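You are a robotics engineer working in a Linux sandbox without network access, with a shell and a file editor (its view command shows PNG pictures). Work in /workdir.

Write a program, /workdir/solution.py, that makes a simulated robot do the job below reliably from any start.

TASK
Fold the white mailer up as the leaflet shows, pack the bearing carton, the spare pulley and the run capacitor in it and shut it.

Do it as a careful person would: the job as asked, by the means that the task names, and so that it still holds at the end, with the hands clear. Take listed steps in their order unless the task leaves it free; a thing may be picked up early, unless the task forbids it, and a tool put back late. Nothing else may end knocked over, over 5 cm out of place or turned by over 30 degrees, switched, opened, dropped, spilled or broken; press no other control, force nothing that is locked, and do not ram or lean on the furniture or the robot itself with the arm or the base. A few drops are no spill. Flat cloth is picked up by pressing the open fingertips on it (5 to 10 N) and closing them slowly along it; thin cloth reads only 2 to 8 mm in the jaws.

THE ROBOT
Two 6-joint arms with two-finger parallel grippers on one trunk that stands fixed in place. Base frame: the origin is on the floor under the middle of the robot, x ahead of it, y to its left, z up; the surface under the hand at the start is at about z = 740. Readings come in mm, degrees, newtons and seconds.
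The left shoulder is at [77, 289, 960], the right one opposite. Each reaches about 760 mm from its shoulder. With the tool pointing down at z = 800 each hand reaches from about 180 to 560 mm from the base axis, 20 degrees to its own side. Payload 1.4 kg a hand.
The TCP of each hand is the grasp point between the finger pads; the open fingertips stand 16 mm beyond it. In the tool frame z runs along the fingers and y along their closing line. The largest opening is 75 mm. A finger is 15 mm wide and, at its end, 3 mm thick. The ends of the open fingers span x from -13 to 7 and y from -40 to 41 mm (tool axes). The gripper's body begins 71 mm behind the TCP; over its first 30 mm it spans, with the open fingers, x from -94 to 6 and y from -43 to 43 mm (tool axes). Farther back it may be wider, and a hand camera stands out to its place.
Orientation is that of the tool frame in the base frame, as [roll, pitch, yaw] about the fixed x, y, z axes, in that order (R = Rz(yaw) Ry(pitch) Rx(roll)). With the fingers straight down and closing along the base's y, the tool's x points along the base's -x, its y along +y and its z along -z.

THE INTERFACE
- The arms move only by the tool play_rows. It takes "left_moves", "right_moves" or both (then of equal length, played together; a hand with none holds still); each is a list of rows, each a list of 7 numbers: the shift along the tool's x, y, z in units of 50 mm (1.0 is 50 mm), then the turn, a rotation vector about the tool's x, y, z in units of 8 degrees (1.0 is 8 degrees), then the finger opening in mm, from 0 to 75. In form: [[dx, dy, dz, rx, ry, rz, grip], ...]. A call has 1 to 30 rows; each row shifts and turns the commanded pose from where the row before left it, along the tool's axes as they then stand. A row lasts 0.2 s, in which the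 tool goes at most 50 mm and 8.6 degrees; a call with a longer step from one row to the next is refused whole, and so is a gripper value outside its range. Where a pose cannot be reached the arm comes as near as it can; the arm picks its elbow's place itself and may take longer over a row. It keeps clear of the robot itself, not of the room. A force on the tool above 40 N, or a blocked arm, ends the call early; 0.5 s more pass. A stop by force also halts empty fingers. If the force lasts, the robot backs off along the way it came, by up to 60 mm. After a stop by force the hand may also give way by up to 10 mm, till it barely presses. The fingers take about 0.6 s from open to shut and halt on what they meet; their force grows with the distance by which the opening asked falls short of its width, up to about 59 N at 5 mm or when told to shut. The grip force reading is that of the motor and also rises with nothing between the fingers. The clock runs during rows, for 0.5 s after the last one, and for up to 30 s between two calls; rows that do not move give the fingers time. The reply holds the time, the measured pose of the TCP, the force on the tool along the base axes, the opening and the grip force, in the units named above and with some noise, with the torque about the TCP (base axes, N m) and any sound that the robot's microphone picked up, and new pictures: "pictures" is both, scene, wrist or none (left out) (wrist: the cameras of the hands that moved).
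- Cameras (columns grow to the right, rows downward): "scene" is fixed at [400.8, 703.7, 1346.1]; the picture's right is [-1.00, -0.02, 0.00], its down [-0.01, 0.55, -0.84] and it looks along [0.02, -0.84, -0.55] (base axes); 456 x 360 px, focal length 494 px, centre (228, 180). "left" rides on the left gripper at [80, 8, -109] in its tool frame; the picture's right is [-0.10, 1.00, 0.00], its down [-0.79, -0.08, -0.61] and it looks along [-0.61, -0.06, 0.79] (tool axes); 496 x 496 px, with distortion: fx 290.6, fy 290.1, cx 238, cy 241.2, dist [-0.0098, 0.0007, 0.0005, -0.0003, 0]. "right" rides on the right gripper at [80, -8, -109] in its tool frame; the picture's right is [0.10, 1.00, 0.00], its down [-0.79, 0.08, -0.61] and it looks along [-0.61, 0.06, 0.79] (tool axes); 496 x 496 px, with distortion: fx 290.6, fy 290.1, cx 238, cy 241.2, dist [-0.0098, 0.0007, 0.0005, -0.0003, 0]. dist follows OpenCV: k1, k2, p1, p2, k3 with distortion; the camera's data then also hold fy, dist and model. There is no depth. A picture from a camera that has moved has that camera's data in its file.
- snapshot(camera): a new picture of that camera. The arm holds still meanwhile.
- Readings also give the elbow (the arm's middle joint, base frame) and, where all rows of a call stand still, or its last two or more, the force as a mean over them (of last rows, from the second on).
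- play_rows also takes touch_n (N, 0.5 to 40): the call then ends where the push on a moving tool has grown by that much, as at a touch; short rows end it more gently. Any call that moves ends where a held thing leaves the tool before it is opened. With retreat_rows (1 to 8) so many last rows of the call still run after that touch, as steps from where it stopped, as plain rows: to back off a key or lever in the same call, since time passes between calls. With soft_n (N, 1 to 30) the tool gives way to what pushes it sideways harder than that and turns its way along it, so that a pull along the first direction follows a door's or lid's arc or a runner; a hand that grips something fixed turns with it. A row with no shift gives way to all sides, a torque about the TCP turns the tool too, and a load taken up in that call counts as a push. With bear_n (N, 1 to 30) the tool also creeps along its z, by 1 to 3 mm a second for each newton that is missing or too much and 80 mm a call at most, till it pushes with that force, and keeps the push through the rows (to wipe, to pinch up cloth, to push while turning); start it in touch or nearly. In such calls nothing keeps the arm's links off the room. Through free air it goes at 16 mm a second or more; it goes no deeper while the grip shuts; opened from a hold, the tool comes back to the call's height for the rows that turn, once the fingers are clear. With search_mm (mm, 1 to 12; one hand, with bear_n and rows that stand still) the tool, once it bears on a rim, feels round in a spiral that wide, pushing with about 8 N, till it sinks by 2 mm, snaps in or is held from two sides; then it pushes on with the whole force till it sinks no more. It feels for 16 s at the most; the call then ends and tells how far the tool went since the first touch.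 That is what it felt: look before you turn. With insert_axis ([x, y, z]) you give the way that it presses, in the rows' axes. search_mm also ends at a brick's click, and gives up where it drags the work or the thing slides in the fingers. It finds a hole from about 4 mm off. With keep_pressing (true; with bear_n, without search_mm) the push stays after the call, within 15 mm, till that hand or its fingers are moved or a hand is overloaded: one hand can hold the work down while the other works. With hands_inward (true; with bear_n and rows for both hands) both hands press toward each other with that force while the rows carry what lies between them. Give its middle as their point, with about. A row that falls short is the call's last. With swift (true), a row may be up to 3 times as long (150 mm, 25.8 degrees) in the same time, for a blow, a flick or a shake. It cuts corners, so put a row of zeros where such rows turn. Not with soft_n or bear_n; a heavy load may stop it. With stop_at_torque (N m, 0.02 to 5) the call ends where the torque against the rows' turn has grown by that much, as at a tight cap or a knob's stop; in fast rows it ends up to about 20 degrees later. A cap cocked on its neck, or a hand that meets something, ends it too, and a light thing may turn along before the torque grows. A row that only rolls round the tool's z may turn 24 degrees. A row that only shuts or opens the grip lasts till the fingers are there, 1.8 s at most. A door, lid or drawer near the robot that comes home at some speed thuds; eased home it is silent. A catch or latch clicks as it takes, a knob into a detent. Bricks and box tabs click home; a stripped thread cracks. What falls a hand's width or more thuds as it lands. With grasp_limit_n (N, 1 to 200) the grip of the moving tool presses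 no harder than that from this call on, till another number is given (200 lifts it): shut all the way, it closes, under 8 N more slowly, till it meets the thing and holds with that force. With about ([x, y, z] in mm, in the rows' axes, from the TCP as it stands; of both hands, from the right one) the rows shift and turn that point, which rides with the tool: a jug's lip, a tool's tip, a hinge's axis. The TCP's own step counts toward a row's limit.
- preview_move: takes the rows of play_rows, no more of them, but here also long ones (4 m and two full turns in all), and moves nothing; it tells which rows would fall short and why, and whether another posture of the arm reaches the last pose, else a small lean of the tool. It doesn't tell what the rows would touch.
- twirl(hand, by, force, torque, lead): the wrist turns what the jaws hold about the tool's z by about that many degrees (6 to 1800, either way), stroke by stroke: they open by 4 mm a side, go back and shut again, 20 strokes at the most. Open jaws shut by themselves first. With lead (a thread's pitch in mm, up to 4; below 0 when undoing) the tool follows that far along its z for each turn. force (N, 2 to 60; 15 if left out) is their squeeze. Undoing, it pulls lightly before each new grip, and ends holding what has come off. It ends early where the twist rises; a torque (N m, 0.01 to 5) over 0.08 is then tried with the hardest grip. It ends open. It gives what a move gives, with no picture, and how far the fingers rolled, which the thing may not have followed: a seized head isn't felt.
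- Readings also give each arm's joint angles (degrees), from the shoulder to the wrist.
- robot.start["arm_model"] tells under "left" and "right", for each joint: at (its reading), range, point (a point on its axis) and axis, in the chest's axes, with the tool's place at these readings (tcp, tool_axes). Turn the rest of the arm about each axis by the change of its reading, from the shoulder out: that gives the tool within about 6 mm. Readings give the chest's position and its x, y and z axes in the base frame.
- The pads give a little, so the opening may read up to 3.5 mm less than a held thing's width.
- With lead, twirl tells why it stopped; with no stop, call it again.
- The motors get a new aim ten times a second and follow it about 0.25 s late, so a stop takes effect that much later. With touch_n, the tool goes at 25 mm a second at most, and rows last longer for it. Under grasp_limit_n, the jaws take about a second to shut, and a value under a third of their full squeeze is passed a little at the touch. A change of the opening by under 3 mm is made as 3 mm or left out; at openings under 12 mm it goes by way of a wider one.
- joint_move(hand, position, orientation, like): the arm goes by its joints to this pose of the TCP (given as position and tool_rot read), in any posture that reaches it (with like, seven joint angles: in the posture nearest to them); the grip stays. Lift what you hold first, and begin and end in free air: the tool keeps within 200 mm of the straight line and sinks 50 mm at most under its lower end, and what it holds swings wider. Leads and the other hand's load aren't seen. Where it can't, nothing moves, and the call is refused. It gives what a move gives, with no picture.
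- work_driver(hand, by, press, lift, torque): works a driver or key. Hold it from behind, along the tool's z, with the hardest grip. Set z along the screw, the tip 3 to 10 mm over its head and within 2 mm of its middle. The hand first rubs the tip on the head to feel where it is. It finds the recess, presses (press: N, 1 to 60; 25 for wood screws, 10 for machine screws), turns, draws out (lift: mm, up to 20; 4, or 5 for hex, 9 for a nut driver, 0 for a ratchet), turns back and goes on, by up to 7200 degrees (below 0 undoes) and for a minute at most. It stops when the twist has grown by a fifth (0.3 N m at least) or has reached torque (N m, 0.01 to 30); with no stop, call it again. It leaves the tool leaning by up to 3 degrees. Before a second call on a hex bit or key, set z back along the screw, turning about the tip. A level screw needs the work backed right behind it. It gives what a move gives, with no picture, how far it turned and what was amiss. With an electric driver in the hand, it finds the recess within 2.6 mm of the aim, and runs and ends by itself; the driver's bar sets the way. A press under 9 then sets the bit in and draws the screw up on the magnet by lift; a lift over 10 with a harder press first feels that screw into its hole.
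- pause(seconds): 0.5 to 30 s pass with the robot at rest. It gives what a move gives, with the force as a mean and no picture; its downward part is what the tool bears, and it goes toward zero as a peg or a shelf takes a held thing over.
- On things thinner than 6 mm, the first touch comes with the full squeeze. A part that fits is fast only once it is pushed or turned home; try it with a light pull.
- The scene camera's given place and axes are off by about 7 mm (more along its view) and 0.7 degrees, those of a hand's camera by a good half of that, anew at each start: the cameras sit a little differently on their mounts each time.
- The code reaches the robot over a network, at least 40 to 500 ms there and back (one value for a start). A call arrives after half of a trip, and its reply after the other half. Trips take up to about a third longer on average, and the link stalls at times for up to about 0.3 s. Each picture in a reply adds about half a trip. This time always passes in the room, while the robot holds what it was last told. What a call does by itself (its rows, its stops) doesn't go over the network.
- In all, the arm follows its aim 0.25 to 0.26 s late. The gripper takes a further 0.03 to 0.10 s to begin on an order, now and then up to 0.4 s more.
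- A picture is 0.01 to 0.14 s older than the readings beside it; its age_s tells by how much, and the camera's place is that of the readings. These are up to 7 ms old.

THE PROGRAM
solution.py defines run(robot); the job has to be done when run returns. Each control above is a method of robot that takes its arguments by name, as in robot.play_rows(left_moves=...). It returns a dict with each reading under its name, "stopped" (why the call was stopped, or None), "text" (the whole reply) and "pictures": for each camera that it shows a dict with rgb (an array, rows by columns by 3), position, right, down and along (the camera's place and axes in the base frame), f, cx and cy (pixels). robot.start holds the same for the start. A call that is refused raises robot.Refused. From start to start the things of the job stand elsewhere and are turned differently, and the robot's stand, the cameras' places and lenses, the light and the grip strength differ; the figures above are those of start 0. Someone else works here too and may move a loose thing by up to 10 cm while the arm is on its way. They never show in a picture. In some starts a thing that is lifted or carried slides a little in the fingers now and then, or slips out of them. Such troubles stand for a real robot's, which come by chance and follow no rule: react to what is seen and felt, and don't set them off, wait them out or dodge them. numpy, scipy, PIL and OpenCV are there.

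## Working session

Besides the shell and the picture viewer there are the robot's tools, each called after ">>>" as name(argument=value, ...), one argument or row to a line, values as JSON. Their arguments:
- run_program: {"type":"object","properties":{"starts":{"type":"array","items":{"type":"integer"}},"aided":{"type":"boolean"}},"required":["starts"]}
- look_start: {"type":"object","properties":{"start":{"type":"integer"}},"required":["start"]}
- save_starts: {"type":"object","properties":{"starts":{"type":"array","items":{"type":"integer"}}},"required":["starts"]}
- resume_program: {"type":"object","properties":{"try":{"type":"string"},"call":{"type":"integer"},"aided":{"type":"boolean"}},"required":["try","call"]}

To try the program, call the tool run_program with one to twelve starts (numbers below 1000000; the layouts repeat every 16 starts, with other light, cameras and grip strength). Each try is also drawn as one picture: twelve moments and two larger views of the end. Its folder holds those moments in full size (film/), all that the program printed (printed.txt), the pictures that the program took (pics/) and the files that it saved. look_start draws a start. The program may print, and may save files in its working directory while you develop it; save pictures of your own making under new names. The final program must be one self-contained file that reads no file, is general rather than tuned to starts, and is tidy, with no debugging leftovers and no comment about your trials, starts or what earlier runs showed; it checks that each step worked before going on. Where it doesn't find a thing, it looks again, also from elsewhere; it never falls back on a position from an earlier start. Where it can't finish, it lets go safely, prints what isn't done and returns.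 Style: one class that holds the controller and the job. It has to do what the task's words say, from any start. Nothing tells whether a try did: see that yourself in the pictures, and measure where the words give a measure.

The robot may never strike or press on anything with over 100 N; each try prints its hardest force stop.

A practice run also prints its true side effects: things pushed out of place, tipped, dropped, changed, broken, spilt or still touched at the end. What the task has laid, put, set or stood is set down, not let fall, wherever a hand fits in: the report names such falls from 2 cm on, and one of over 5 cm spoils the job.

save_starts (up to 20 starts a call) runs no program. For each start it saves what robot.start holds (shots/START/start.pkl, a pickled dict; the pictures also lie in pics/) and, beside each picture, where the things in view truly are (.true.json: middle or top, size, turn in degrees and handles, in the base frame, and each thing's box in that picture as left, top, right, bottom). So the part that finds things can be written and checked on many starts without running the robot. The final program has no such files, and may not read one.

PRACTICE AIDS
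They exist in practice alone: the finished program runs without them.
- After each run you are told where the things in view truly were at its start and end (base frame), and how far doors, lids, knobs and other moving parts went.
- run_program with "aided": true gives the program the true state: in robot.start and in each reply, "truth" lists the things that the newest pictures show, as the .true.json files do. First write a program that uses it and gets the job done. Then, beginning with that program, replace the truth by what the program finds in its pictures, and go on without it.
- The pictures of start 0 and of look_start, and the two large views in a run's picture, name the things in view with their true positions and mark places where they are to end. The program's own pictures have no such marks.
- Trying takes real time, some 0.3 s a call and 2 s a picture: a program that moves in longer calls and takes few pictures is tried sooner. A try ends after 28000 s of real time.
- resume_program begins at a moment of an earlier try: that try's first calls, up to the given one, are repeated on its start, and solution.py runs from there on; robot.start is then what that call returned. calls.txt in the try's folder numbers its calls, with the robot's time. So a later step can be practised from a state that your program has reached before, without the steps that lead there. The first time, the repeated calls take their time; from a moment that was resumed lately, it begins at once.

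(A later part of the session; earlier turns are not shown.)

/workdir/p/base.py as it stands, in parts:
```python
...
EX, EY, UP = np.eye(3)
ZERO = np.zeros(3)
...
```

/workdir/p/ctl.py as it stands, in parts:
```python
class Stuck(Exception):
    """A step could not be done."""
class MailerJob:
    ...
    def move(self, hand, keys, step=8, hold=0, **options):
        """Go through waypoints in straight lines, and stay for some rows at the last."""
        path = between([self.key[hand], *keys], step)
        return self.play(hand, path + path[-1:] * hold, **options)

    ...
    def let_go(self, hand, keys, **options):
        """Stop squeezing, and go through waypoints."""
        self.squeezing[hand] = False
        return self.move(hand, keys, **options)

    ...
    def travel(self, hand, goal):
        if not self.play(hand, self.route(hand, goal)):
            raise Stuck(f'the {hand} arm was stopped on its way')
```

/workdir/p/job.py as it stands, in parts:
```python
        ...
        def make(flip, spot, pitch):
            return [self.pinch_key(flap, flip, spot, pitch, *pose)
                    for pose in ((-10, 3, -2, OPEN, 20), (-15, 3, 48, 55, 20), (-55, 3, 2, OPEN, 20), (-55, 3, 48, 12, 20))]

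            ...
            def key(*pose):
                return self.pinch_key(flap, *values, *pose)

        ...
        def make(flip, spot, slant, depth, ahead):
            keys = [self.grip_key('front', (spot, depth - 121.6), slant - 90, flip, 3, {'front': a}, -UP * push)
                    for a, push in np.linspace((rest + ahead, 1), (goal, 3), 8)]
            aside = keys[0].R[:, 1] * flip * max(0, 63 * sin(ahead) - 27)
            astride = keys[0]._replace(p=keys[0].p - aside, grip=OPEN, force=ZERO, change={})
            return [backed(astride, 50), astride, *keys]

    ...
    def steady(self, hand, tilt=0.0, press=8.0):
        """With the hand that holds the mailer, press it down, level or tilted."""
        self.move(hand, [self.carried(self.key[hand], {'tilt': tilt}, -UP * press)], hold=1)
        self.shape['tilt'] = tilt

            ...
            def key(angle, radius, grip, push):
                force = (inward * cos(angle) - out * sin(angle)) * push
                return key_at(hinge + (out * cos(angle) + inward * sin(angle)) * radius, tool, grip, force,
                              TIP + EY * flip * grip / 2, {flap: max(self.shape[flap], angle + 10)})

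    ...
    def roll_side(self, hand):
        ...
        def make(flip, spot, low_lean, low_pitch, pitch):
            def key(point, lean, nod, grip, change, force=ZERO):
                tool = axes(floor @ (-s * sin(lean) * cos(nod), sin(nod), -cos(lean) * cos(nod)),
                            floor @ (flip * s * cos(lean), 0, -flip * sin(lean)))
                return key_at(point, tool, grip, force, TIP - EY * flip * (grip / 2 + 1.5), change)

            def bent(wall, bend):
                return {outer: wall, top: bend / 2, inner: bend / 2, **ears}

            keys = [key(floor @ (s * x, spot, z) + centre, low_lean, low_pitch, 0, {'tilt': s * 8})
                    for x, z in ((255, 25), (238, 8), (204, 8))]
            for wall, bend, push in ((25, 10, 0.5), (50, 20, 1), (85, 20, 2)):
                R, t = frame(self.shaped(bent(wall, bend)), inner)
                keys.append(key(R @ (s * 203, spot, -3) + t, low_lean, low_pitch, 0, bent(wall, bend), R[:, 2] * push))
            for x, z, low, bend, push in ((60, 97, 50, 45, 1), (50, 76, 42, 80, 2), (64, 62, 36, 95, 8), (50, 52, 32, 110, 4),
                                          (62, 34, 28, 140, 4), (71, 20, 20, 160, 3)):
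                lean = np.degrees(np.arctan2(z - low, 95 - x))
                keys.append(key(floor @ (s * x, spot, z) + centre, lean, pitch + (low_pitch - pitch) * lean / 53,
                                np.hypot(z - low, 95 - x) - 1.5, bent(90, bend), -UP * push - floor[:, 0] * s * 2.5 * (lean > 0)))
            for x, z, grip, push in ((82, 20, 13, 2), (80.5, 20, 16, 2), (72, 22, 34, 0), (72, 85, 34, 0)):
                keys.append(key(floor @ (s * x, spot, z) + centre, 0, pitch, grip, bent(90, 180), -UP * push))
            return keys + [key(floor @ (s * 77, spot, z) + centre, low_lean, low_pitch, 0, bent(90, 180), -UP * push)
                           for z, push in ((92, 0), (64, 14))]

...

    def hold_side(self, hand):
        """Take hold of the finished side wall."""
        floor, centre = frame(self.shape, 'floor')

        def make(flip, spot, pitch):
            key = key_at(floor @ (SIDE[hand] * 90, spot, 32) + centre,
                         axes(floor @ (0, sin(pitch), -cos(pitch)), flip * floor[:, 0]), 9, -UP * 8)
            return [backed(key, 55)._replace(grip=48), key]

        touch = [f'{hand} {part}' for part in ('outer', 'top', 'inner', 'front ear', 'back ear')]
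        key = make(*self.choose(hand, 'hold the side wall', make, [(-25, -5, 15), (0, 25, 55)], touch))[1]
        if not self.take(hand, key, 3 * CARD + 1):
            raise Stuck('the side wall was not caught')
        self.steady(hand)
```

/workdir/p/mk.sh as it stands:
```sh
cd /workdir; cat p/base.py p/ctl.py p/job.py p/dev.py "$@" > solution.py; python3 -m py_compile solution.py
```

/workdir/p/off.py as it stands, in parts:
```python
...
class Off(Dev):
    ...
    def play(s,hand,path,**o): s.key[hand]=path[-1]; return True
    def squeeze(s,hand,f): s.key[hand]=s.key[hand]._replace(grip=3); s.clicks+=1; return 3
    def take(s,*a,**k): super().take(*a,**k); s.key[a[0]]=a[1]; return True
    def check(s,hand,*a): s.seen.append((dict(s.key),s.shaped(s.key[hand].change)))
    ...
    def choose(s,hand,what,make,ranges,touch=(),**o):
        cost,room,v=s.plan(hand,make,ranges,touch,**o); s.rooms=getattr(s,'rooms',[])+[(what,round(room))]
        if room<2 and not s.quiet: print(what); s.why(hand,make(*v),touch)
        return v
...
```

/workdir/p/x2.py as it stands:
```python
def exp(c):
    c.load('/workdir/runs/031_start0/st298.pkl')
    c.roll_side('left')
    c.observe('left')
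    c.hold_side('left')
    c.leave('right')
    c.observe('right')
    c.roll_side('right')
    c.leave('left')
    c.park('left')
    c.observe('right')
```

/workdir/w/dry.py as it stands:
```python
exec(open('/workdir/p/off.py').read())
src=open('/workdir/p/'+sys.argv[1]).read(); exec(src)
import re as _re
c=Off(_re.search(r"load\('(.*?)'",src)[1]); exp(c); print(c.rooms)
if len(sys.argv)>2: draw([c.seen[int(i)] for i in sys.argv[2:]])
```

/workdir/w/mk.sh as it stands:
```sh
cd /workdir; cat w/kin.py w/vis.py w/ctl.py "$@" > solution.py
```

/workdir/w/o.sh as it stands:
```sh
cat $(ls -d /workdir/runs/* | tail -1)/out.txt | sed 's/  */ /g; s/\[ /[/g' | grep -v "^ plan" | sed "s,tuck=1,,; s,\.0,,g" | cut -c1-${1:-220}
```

View /workdir/w/v.png

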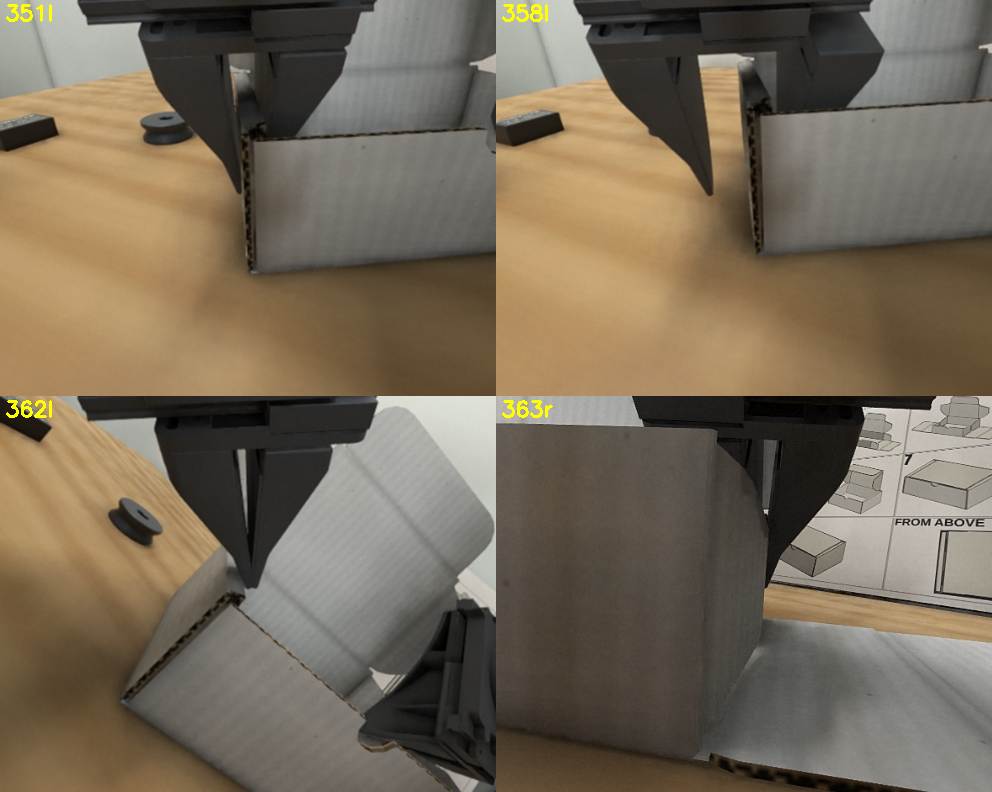

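```bash
cd /workdir
python3 - <<'E'
s=open('p/job.py').read()
a=s.index("            for x, z, low, bend, push in"); b=s.index("    def hold_side")
s=s[:a]+'''            for x, z, low, bend, push in ((66, 88, 38, 35, 3), (52, 72, 34, 80, 3), (64, 62, 34, 95, 6), (52, 52, 32, 110, 4),
                                          (62, 36, 30, 140, 4), (71, 25, 25, 160, 3)):
                lean = np.degrees(np.arctan2(z - low, 95 - x))
                keys.append(key(floor @ (s * x, spot, z) + centre, lean, pitch + (low_pitch - pitch) * lean / 60,
                                np.hypot(z - low, 95 - x) - 1.5, bent(90, bend), -UP * push - floor[:, 0] * s * 2 * (lean > 0)))
            return keys + [key(floor @ (s * x, spot, z) + centre, 0, pitch, grip, bent(90, 180), -UP * push)
                           for x, z, grip, push in ((83.5, 25, 10, 2), (83.5, 25, 10, 10), (72, 25, 34, 0), (60, 90, 60, 0))]

        values = self.choose(hand, f'roll the {hand} wall', make, [(-20, 0, 20), (40, 52, 65), (-10, 20, 50), (0, 28, 50)],
                             (outer, top, inner, 'table', *ears))
        *keys, shut, pressed, wide, above = make(*values)
        self.travel(hand, keys[0])
        self.steady(holder, s * 8, 3)
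        self.move(hand, keys[1:3])
        self.steady(holder)
        self.move(hand, keys[3:6], grasp_limit_n=200)
        self.check(hand, [holder])
        clicks = self.clicks
        for _ in range(3):
            for k in keys[6:]:
                self.move(hand, [k], hold=1, grasp_limit_n=200)
                self.check(hand, [holder])
            for _ in range(2):
                self.move(hand, [shut])
                self.squeeze(hand, 200)
                self.check(hand, [hand])
                self.squeeze(hand, 1)
                self.move(hand, [pressed], hold=4)
                self.check(hand, [hand])
                if self.clicks >= clicks + 2:
                    break
                self.let_go(hand, [shut._replace(grip=18)], hold=1)
            self.let_go(hand, [wide, above], step=15)
            if self.clicks > clicks:
                self.shape.update(shut.change)
                return
            self.move(hand, [above._replace(p=above.p + floor @ (s * 50, 0, 25)),
                             keys[6]._replace(p=keys[6].p + floor @ (s * 55, 0, 0), force=ZERO)], step=15)
        raise Stuck(f'the tabs of the {hand} wall do not catch')

'''+s[b:]
open('p/job.py','w').write(s)
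s=open('p/off.py').read()
s=s.replace("s.clicks+=1","s.clicks+=2")
open('p/off.py','w').write(s)
E
sh p/mk.sh p/x2.py;python3 w/dry.py x2.py
```

```text
  plan l [ 7.5 13.8] [  1.  -10.5  46.9  39.   28.4]
  plan l [ 0.  27.8] [-1. -5. 25.]
  plan r [ 0.  17.7] [-1.  0. 52. 20. 28.]
[('roll the left wall', 14), ('hold the side wall', 28), ('roll the right wall', 18)]
```

>>> resume_program(
  try="031_start0",
  call=298,
  aided=true,
)

```text
start 0: the program ran to its end; ended at 579 s after 45 calls; force stops 0; side effects: sk box left side is still touched; sk box left inner is still touched; picture: runs/038_start0/film.png
truly, at the start (base frame, mm): white mailer middle [374.0, -138.0, 741.0], turned -129.0 degrees; bearing carton middle [509.0, 118.0, 749.0], turned 107.0 degrees; white mailer inside top [377.0, -140.0, 743.0], turned -129.0 degrees; spare pulley middle [564.0, -58.0, 749.0], turned -30.0 degrees; run capacitor middle [620.0, 89.0, 750.0], turned -49.0 degrees; white mailer right outer wall middle [296.0, -235.0, 741.0], turned to -0.0 degrees (shut 90.0, open 0.0); white mailer back wall middle [445.0, -195.0, 741.0], turned to -0.0 degrees (shut 90.0, open 0.0); white mailer left front ear middle [378.0, 9.0, 741.0], turned to -0.0 degrees (shut 90.0, open 0.0); white mailer right back ear middle [371.0, -284.0, 741.0], turned to 0.0 degrees (shut 90.0, open 0.0); white mailer right wall top middle [274.0, -262.0, 741.0], turned to 0.0 degrees (shut 90.0, open 0.0); white mailer front wall middle [304.0, -81.0, 741.0], turned to 0.0 degrees (shut 90.0, open 0.0); white mailer right front ear middle [232.0, -172.0, 741.0], turned to -0.0 degrees (shut 90.0, open 0.0); white mailer right inner wall middle [252.0, -289.0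, 741.0], turned to 0.0 degrees (shut 90.0, open 0.0); white mailer left outer wall middle [453.0, -40.0, 741.0], turned to -0.0 degrees (shut 90.0, open 0.0); white mailer lid middle [514.0, -250.0, 741.0], turned to -0.0 degrees (shut 90.0, open 0.0); white mailer right lid wing middle [448.0, -333.0, 741.0], turned to 0.0 degrees (shut 90.0, open 0.0)
truly, at the end (base frame, mm): white mailer middle [405.0, -156.0, 742.0], turned -107.0 degrees; bearing carton middle [509.0, 118.0, 749.0], turned 107.0 degrees; spare pulley middle [569.0, -44.0, 749.0], turned -37.0 degrees; run capacitor middle [620.0, 89.0, 750.0], turned -49.0 degrees; white mailer left inner wall middle [431.0, -73.0, 774.0], turned to 95.9 degrees (shut 90.0, open 0.0); white mailer left outer wall middle [433.0, -67.0, 773.0], turned to 89.6 degrees (shut 90.0, open 0.0); white mailer left front ear middle [399.0, -60.0, 773.0], turned to 89.5 degrees (shut 90.0, open 0.0); white mailer left wall top middle [432.0, -70.0, 805.0], turned to 84.5 degrees (shut 90.0, open 0.0); white mailer tuck flap middle [467.0, -174.0, 947.0], turned to -0.0 degrees (shut 90.0, open 0.0); white mailer lid middle [465.0, -174.0, 862.0], turned to -0.6 degrees (shut 90.0, open 0.0); white mailer front wall middle [348.0, -138.0, 773.0], turned to 88.0 degrees (shut 90.0, open 0.0); white mailer left lid wing middle [495.0, -73.0, 863.0], turned to 0.5 degrees (shut 90.0, open 0.0); white mailer back wall middle [462.0, -173.0, 773.0], turned to 88.9 degrees (shut 90.0, open 0.0); white mailer right lid wing middle [434.0, -275.0, 863.0], turned to 0.8 degrees (shut 90.0, open 0.0); white mailer right back ear middle [410.0, -255.0, 773.0], turned to 82.5 degrees (shut 90.0, open 0.0); white mailer right front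 ear middle [346.0, -235.0, 773.0], turned to 83.8 degrees (shut 90.0, open 0.0)
truly, parts that move: white mailer right outer wall turns from 90 (shut) to 0 (open) degrees: -0 at the start, -0 to 6.9 on the way, 0 at the end; white mailer back wall turns from 90 (shut) to 0 (open) degrees: -0 at the start, -0 to 89.3 on the way, 88.9 at the end; white mailer left front ear turns from 90 (shut) to 0 (open) degrees: -0 at the start, -0 to 89.8 on the way, 89.5 at the end; white mailer right back ear turns from 90 (shut) to 0 (open) degrees: 0 at the start, 0 to 87.3 on the way, 82.5 at the end; white mailer right wall top turns from 90 (shut) to 0 (open) degrees: 0 at the start, 0 to 0 on the way, 0 at the end; white mailer front wall turns from 90 (shut) to 0 (open) degrees: 0 at the start, 0 to 88 on the way, 88 at the end; white mailer right front ear turns from 90 (shut) to 0 (open) degrees: -0 at the start, -0 to 84.1 on the way, 83.8 at the end; white mailer right inner wall turns from 90 (shut) to 0 (open) degrees: 0 at the start, 0 to 0 on the way, 0 at the end
```

```bash
cd /workdir; sh w/o.sh 170
```

```text
# 304 l tips [-88 -14 108] [-88 -14 109] err [3 -3 -1] g1/0 [401, -152, 743] -106 1 front=85 back=89 lbe=89 lo=83 lt=25 li=6 rfe=84 ro=1
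# 306 l tips [-96 -10 42] [-67 -11 91] err [0 0 3] g57/1 [401, -153, 741] -106 0 front=85 back=89 lbe=90 lo=90 lt=39 li=11 rfe=84
# 308 l tips [-95 -13 31] [-54 -13 66] err [0 -3 -5] g54/2 [401, -153, 741] -106 0 front=85 back=89 lbe=90 lo=90 lt=84 li=11 rfe=84
# 310 l tips [-94 -17 29] [-64 -16 55] err [1 -6 -7] g40/1 [399, -155, 741] -105 0 front=86 back=89 lbe=89 lo=88 lt=98 li=21 rfe=84
# 312 l tips [-92 -17 28] [-50 -17 48] err [3 -6 -5] g47/0 [399, -155, 741] -105 0 front=86 back=89 lbe=89 lo=88 lt=98 li=25 rfe=84
# 314 l tips [-89 -18 24] [-57 -19 30] err [6 -8 -7] g32/1 [398, -156, 741] -104 0 front=86 back=89 lbe=89 lo=89 lt=97 li=53 rfe=84
TXT 315 ['stopped in row 4 (left hand): the held thing left the tool; the commanded pose is now the measured one']
# 318 l tips [-89 -13 25] [-67 -13 25] err [5 -3 -2] g22/1 [403, -157, 743] -105 1 front=85 back=88 lbe=90 lo=89 lt=88 li=77 rfe=84
TXT 319 ['heard: click, click', 'stopped in row 2 (left hand): the held thing left the tool; the commanded pose is now the measured one']
# 324 l tips [-92 -13 22] [-83 -13 22] err [2 -2 -4] g9/59 [402, -155, 742] -106 0 front=88 back=89 lfe=90 lbe=90 lo=90 lt=82 li=98 rfe=84 rbe=87
# 328 l tips [-93 -14 16] [-84 -14 16] err [2 -4 -10] g9/5 [402, -155, 742] -106 0 front=88 back=89 lfe=90 lbe=90 lo=90 lt=83 li=97 rfe=84 rbe=87
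# 332 l tips [-121 -12 87] [-61 -12 87] err [0 -2 -4] g60/0 [404, -153, 741] -107 0 back=89 lfe=90 lbe=90 lo=90 lt=84 li=95 rfe=84 rbe=85
# 341 r tips [66 13 97] [106 15 95] err [-8 26 28] g40/0 [405, -156, 742] -107 0 front=88 back=89 lfe=90 lo=90 lt=84 li=96 rfe=84 rbe=82
TXT 342 ['right hand out of reach, approached as far as the arm can: row 5 (row 5: the arm would meet the other arm; short by 3 mm and 1 degrees)']
Traceback (most recent call last):
 File "solution.py", line 890, in run
 try: exp(c)
 ~~~^^^
 File "solution.py", line 900, in exp
 c.roll_side('right')
 ~~~~~~~~~~~^^^^^^^^^
 File "solution.py", line 777, in roll_side
 self.travel(hand, keys[0])
 ~~~~~~~~~~~^^^^^^^^^^^^^^^
 File "solution.py", line 513, in travel
 raise Stuck(f'the {hand} arm was stopped on its way')
<run_path>.Stuck: the right arm was stopped on its way

n 343
```

```bash
cd /workdir; ls -la . p w; wc -l p/*.py w/*.py
```

```text
.:
total 88
drwxr-xr-x  9 agent agent  4096 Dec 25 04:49 .
drwxr-xr-x 22 root  root   4096 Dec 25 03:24 ..
drwxr-xr-x  2 agent agent  4096 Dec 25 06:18 __pycache__
drwxr-xr-x  2 agent agent  4096 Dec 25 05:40 p
drwxr-xr-x  2 agent agent  4096 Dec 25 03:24 pics
drwxr-xr-x 40 agent agent  4096 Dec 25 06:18 runs
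drwxr-xr-x 18 agent agent  4096 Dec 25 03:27 shots
-rw-r--r--  1 agent agent 44256 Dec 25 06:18 solution.py
drwxr-xr-x  3 agent agent  4096 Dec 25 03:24 start0
drwxr-xr-x  2 agent agent  4096 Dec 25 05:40 w

p:
total 76
drwxr-xr-x 2 agent agent  4096 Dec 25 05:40 .
drwxr-xr-x 9 agent agent  4096 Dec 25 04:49 ..
-rw-r--r-- 1 agent agent 11900 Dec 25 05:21 base.py
-rw-r--r-- 1 agent agent 10781 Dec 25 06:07 ctl.py
-rw-r--r-- 1 agent agent  4931 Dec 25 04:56 dev.py
-rw-r--r-- 1 agent agent 16382 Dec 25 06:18 job.py
-rw-r--r-- 1 agent agent   108 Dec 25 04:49 mk.sh
-rw-r--r-- 1 agent agent  3298 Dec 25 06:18 off.py
-rw-r--r-- 1 agent agent   398 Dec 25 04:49 x1.py
-rw-r--r-- 1 agent agent   262 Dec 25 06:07 x2.py
-rw-r--r-- 1 agent agent   317 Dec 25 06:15 x3.py

w:
total 19260
drwxr-xr-x 2 agent agent    4096 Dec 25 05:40 .
drwxr-xr-x 9 agent agent    4096 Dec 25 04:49 ..
-rw-r--r-- 1 agent agent 4948816 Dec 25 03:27 all_left.png
-rw-r--r-- 1 agent agent 5080258 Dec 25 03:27 all_right.png
-rw-r--r-- 1 agent agent 3821708 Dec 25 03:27 all_scene.png
-rw-r--r-- 1 agent agent   33451 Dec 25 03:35 cal.pkl
-rw-r--r-- 1 agent agent    1382 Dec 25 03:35 cal0.py
-rw-r--r-- 1 agent agent    1087 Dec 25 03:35 cal1.py
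-rw-r--r-- 1 agent agent     335 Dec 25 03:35 cal2.py
-rw-r--r-- 1 agent agent   15255 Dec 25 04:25 ctl.py
-rw-r--r-- 1 agent agent     242 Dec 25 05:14 dry.py
-rw-r--r-- 1 agent agent     733 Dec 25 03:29 e1.py
-rw-r--r-- 1 agent agent     314 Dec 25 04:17 e10.py
-rw-r--r-- 1 agent agent    1303 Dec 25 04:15 e11.py
-rw-r--r-- 1 agent agent     876 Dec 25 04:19 e12.py
-rw-r--r-- 1 agent agent     466 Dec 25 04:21 e13.py
-rw-r--r-- 1 agent agent     341 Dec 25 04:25 e14.py
-rw-r--r-- 1 agent agent     969 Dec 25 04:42 e15.py
-rw-r--r-- 1 agent agent     924 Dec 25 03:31 e2.py
-rw-r--r-- 1 agent agent     254 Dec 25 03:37 e3.py
-rw-r--r-- 1 agent agent     891 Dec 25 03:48 e4.py
-rw-r--r-- 1 agent agent     550 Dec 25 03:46 e5.py
-rw-r--r-- 1 agent agent     872 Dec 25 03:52 e6.py
-rw-r--r-- 1 agent agent    1155 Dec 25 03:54 e7.py
-rw-r--r-- 1 agent agent    1177 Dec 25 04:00 e8.py
-rw-r--r-- 1 agent agent    1418 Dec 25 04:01 e9.py
-rw-r--r-- 1 agent agent    4960 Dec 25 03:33 fit0.py
-rw-r--r-- 1 agent agent    4517 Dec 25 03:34 fit1.py
-rw-r--r-- 1 agent agent     737 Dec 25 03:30 k0.py
-rw-r--r-- 1 agent agent     927 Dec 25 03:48 k1.py
-rw-r--r-- 1 agent agent    2155 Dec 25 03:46 kin.py
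-rw-r--r-- 1 agent agent   13905 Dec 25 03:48 lib.py
-rw-r--r-- 1 agent agent    2206 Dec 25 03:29 lib0.py
-rw-r--r-- 1 agent agent     554 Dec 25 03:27 m.py
-rw-r--r-- 1 agent agent      63 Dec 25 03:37 mk.sh
-rw-r--r-- 1 agent agent     144 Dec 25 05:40 o.sh
-rw-r--r-- 1 agent agent     720 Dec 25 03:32 o2.py
-rw-r--r-- 1 agent agent     760 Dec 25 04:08 o3.py
-rw-r--r-- 1 agent agent 3607695 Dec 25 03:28 ortho.png
-rw-r--r-- 1 agent agent    1262 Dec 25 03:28 ortho.py
-rw-r--r-- 1 agent agent   35497 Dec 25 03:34 outline.pkl
-rw-r--r-- 1 agent agent 1125009 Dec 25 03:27 s0.png
-rw-r--r-- 1 agent agent     745 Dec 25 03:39 show.py
-rw-r--r-- 1 agent agent     242 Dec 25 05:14 t.py
-rw-r--r-- 1 agent agent     906 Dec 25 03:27 t2.py
-rw-r--r-- 1 agent agent  855836 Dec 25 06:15 v.png
-rw-r--r-- 1 agent agent    5211 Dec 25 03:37 vis.py
   290 p/base.py
   223 p/ctl.py
    73 p/dev.py
   306 p/job.py
    47 p/off.py
     6 p/x1.py
    11 p/x2.py
     8 p/x3.py
    25 w/cal0.py
    17 w/cal1.py
     7 w/cal2.py
   228 w/ctl.py
     5 w/dry.py
    18 w/e1.py
     6 w/e10.py
    15 w/e11.py
    15 w/e12.py
     9 w/e13.py
     7 w/e14.py
    12 w/e15.py
    21 w/e2.py
     6 w/e3.py
    16 w/e4.py
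    12 w/e5.py
    17 w/e6.py
    18 w/e7.py
    18 w/e8.py
    24 w/e9.py
    80 w/fit0.py
    68 w/fit1.py
    15 w/k0.py
    15 w/k1.py
    38 w/kin.py
   213 w/lib.py
    38 w/lib0.py
    12 w/m.py
    14 w/o2.py
    15 w/o3.py
    28 w/ortho.py
    12 w/show.py
     5 w/t.py
    17 w/t2.py
    74 w/vis.py
  2104 total
```

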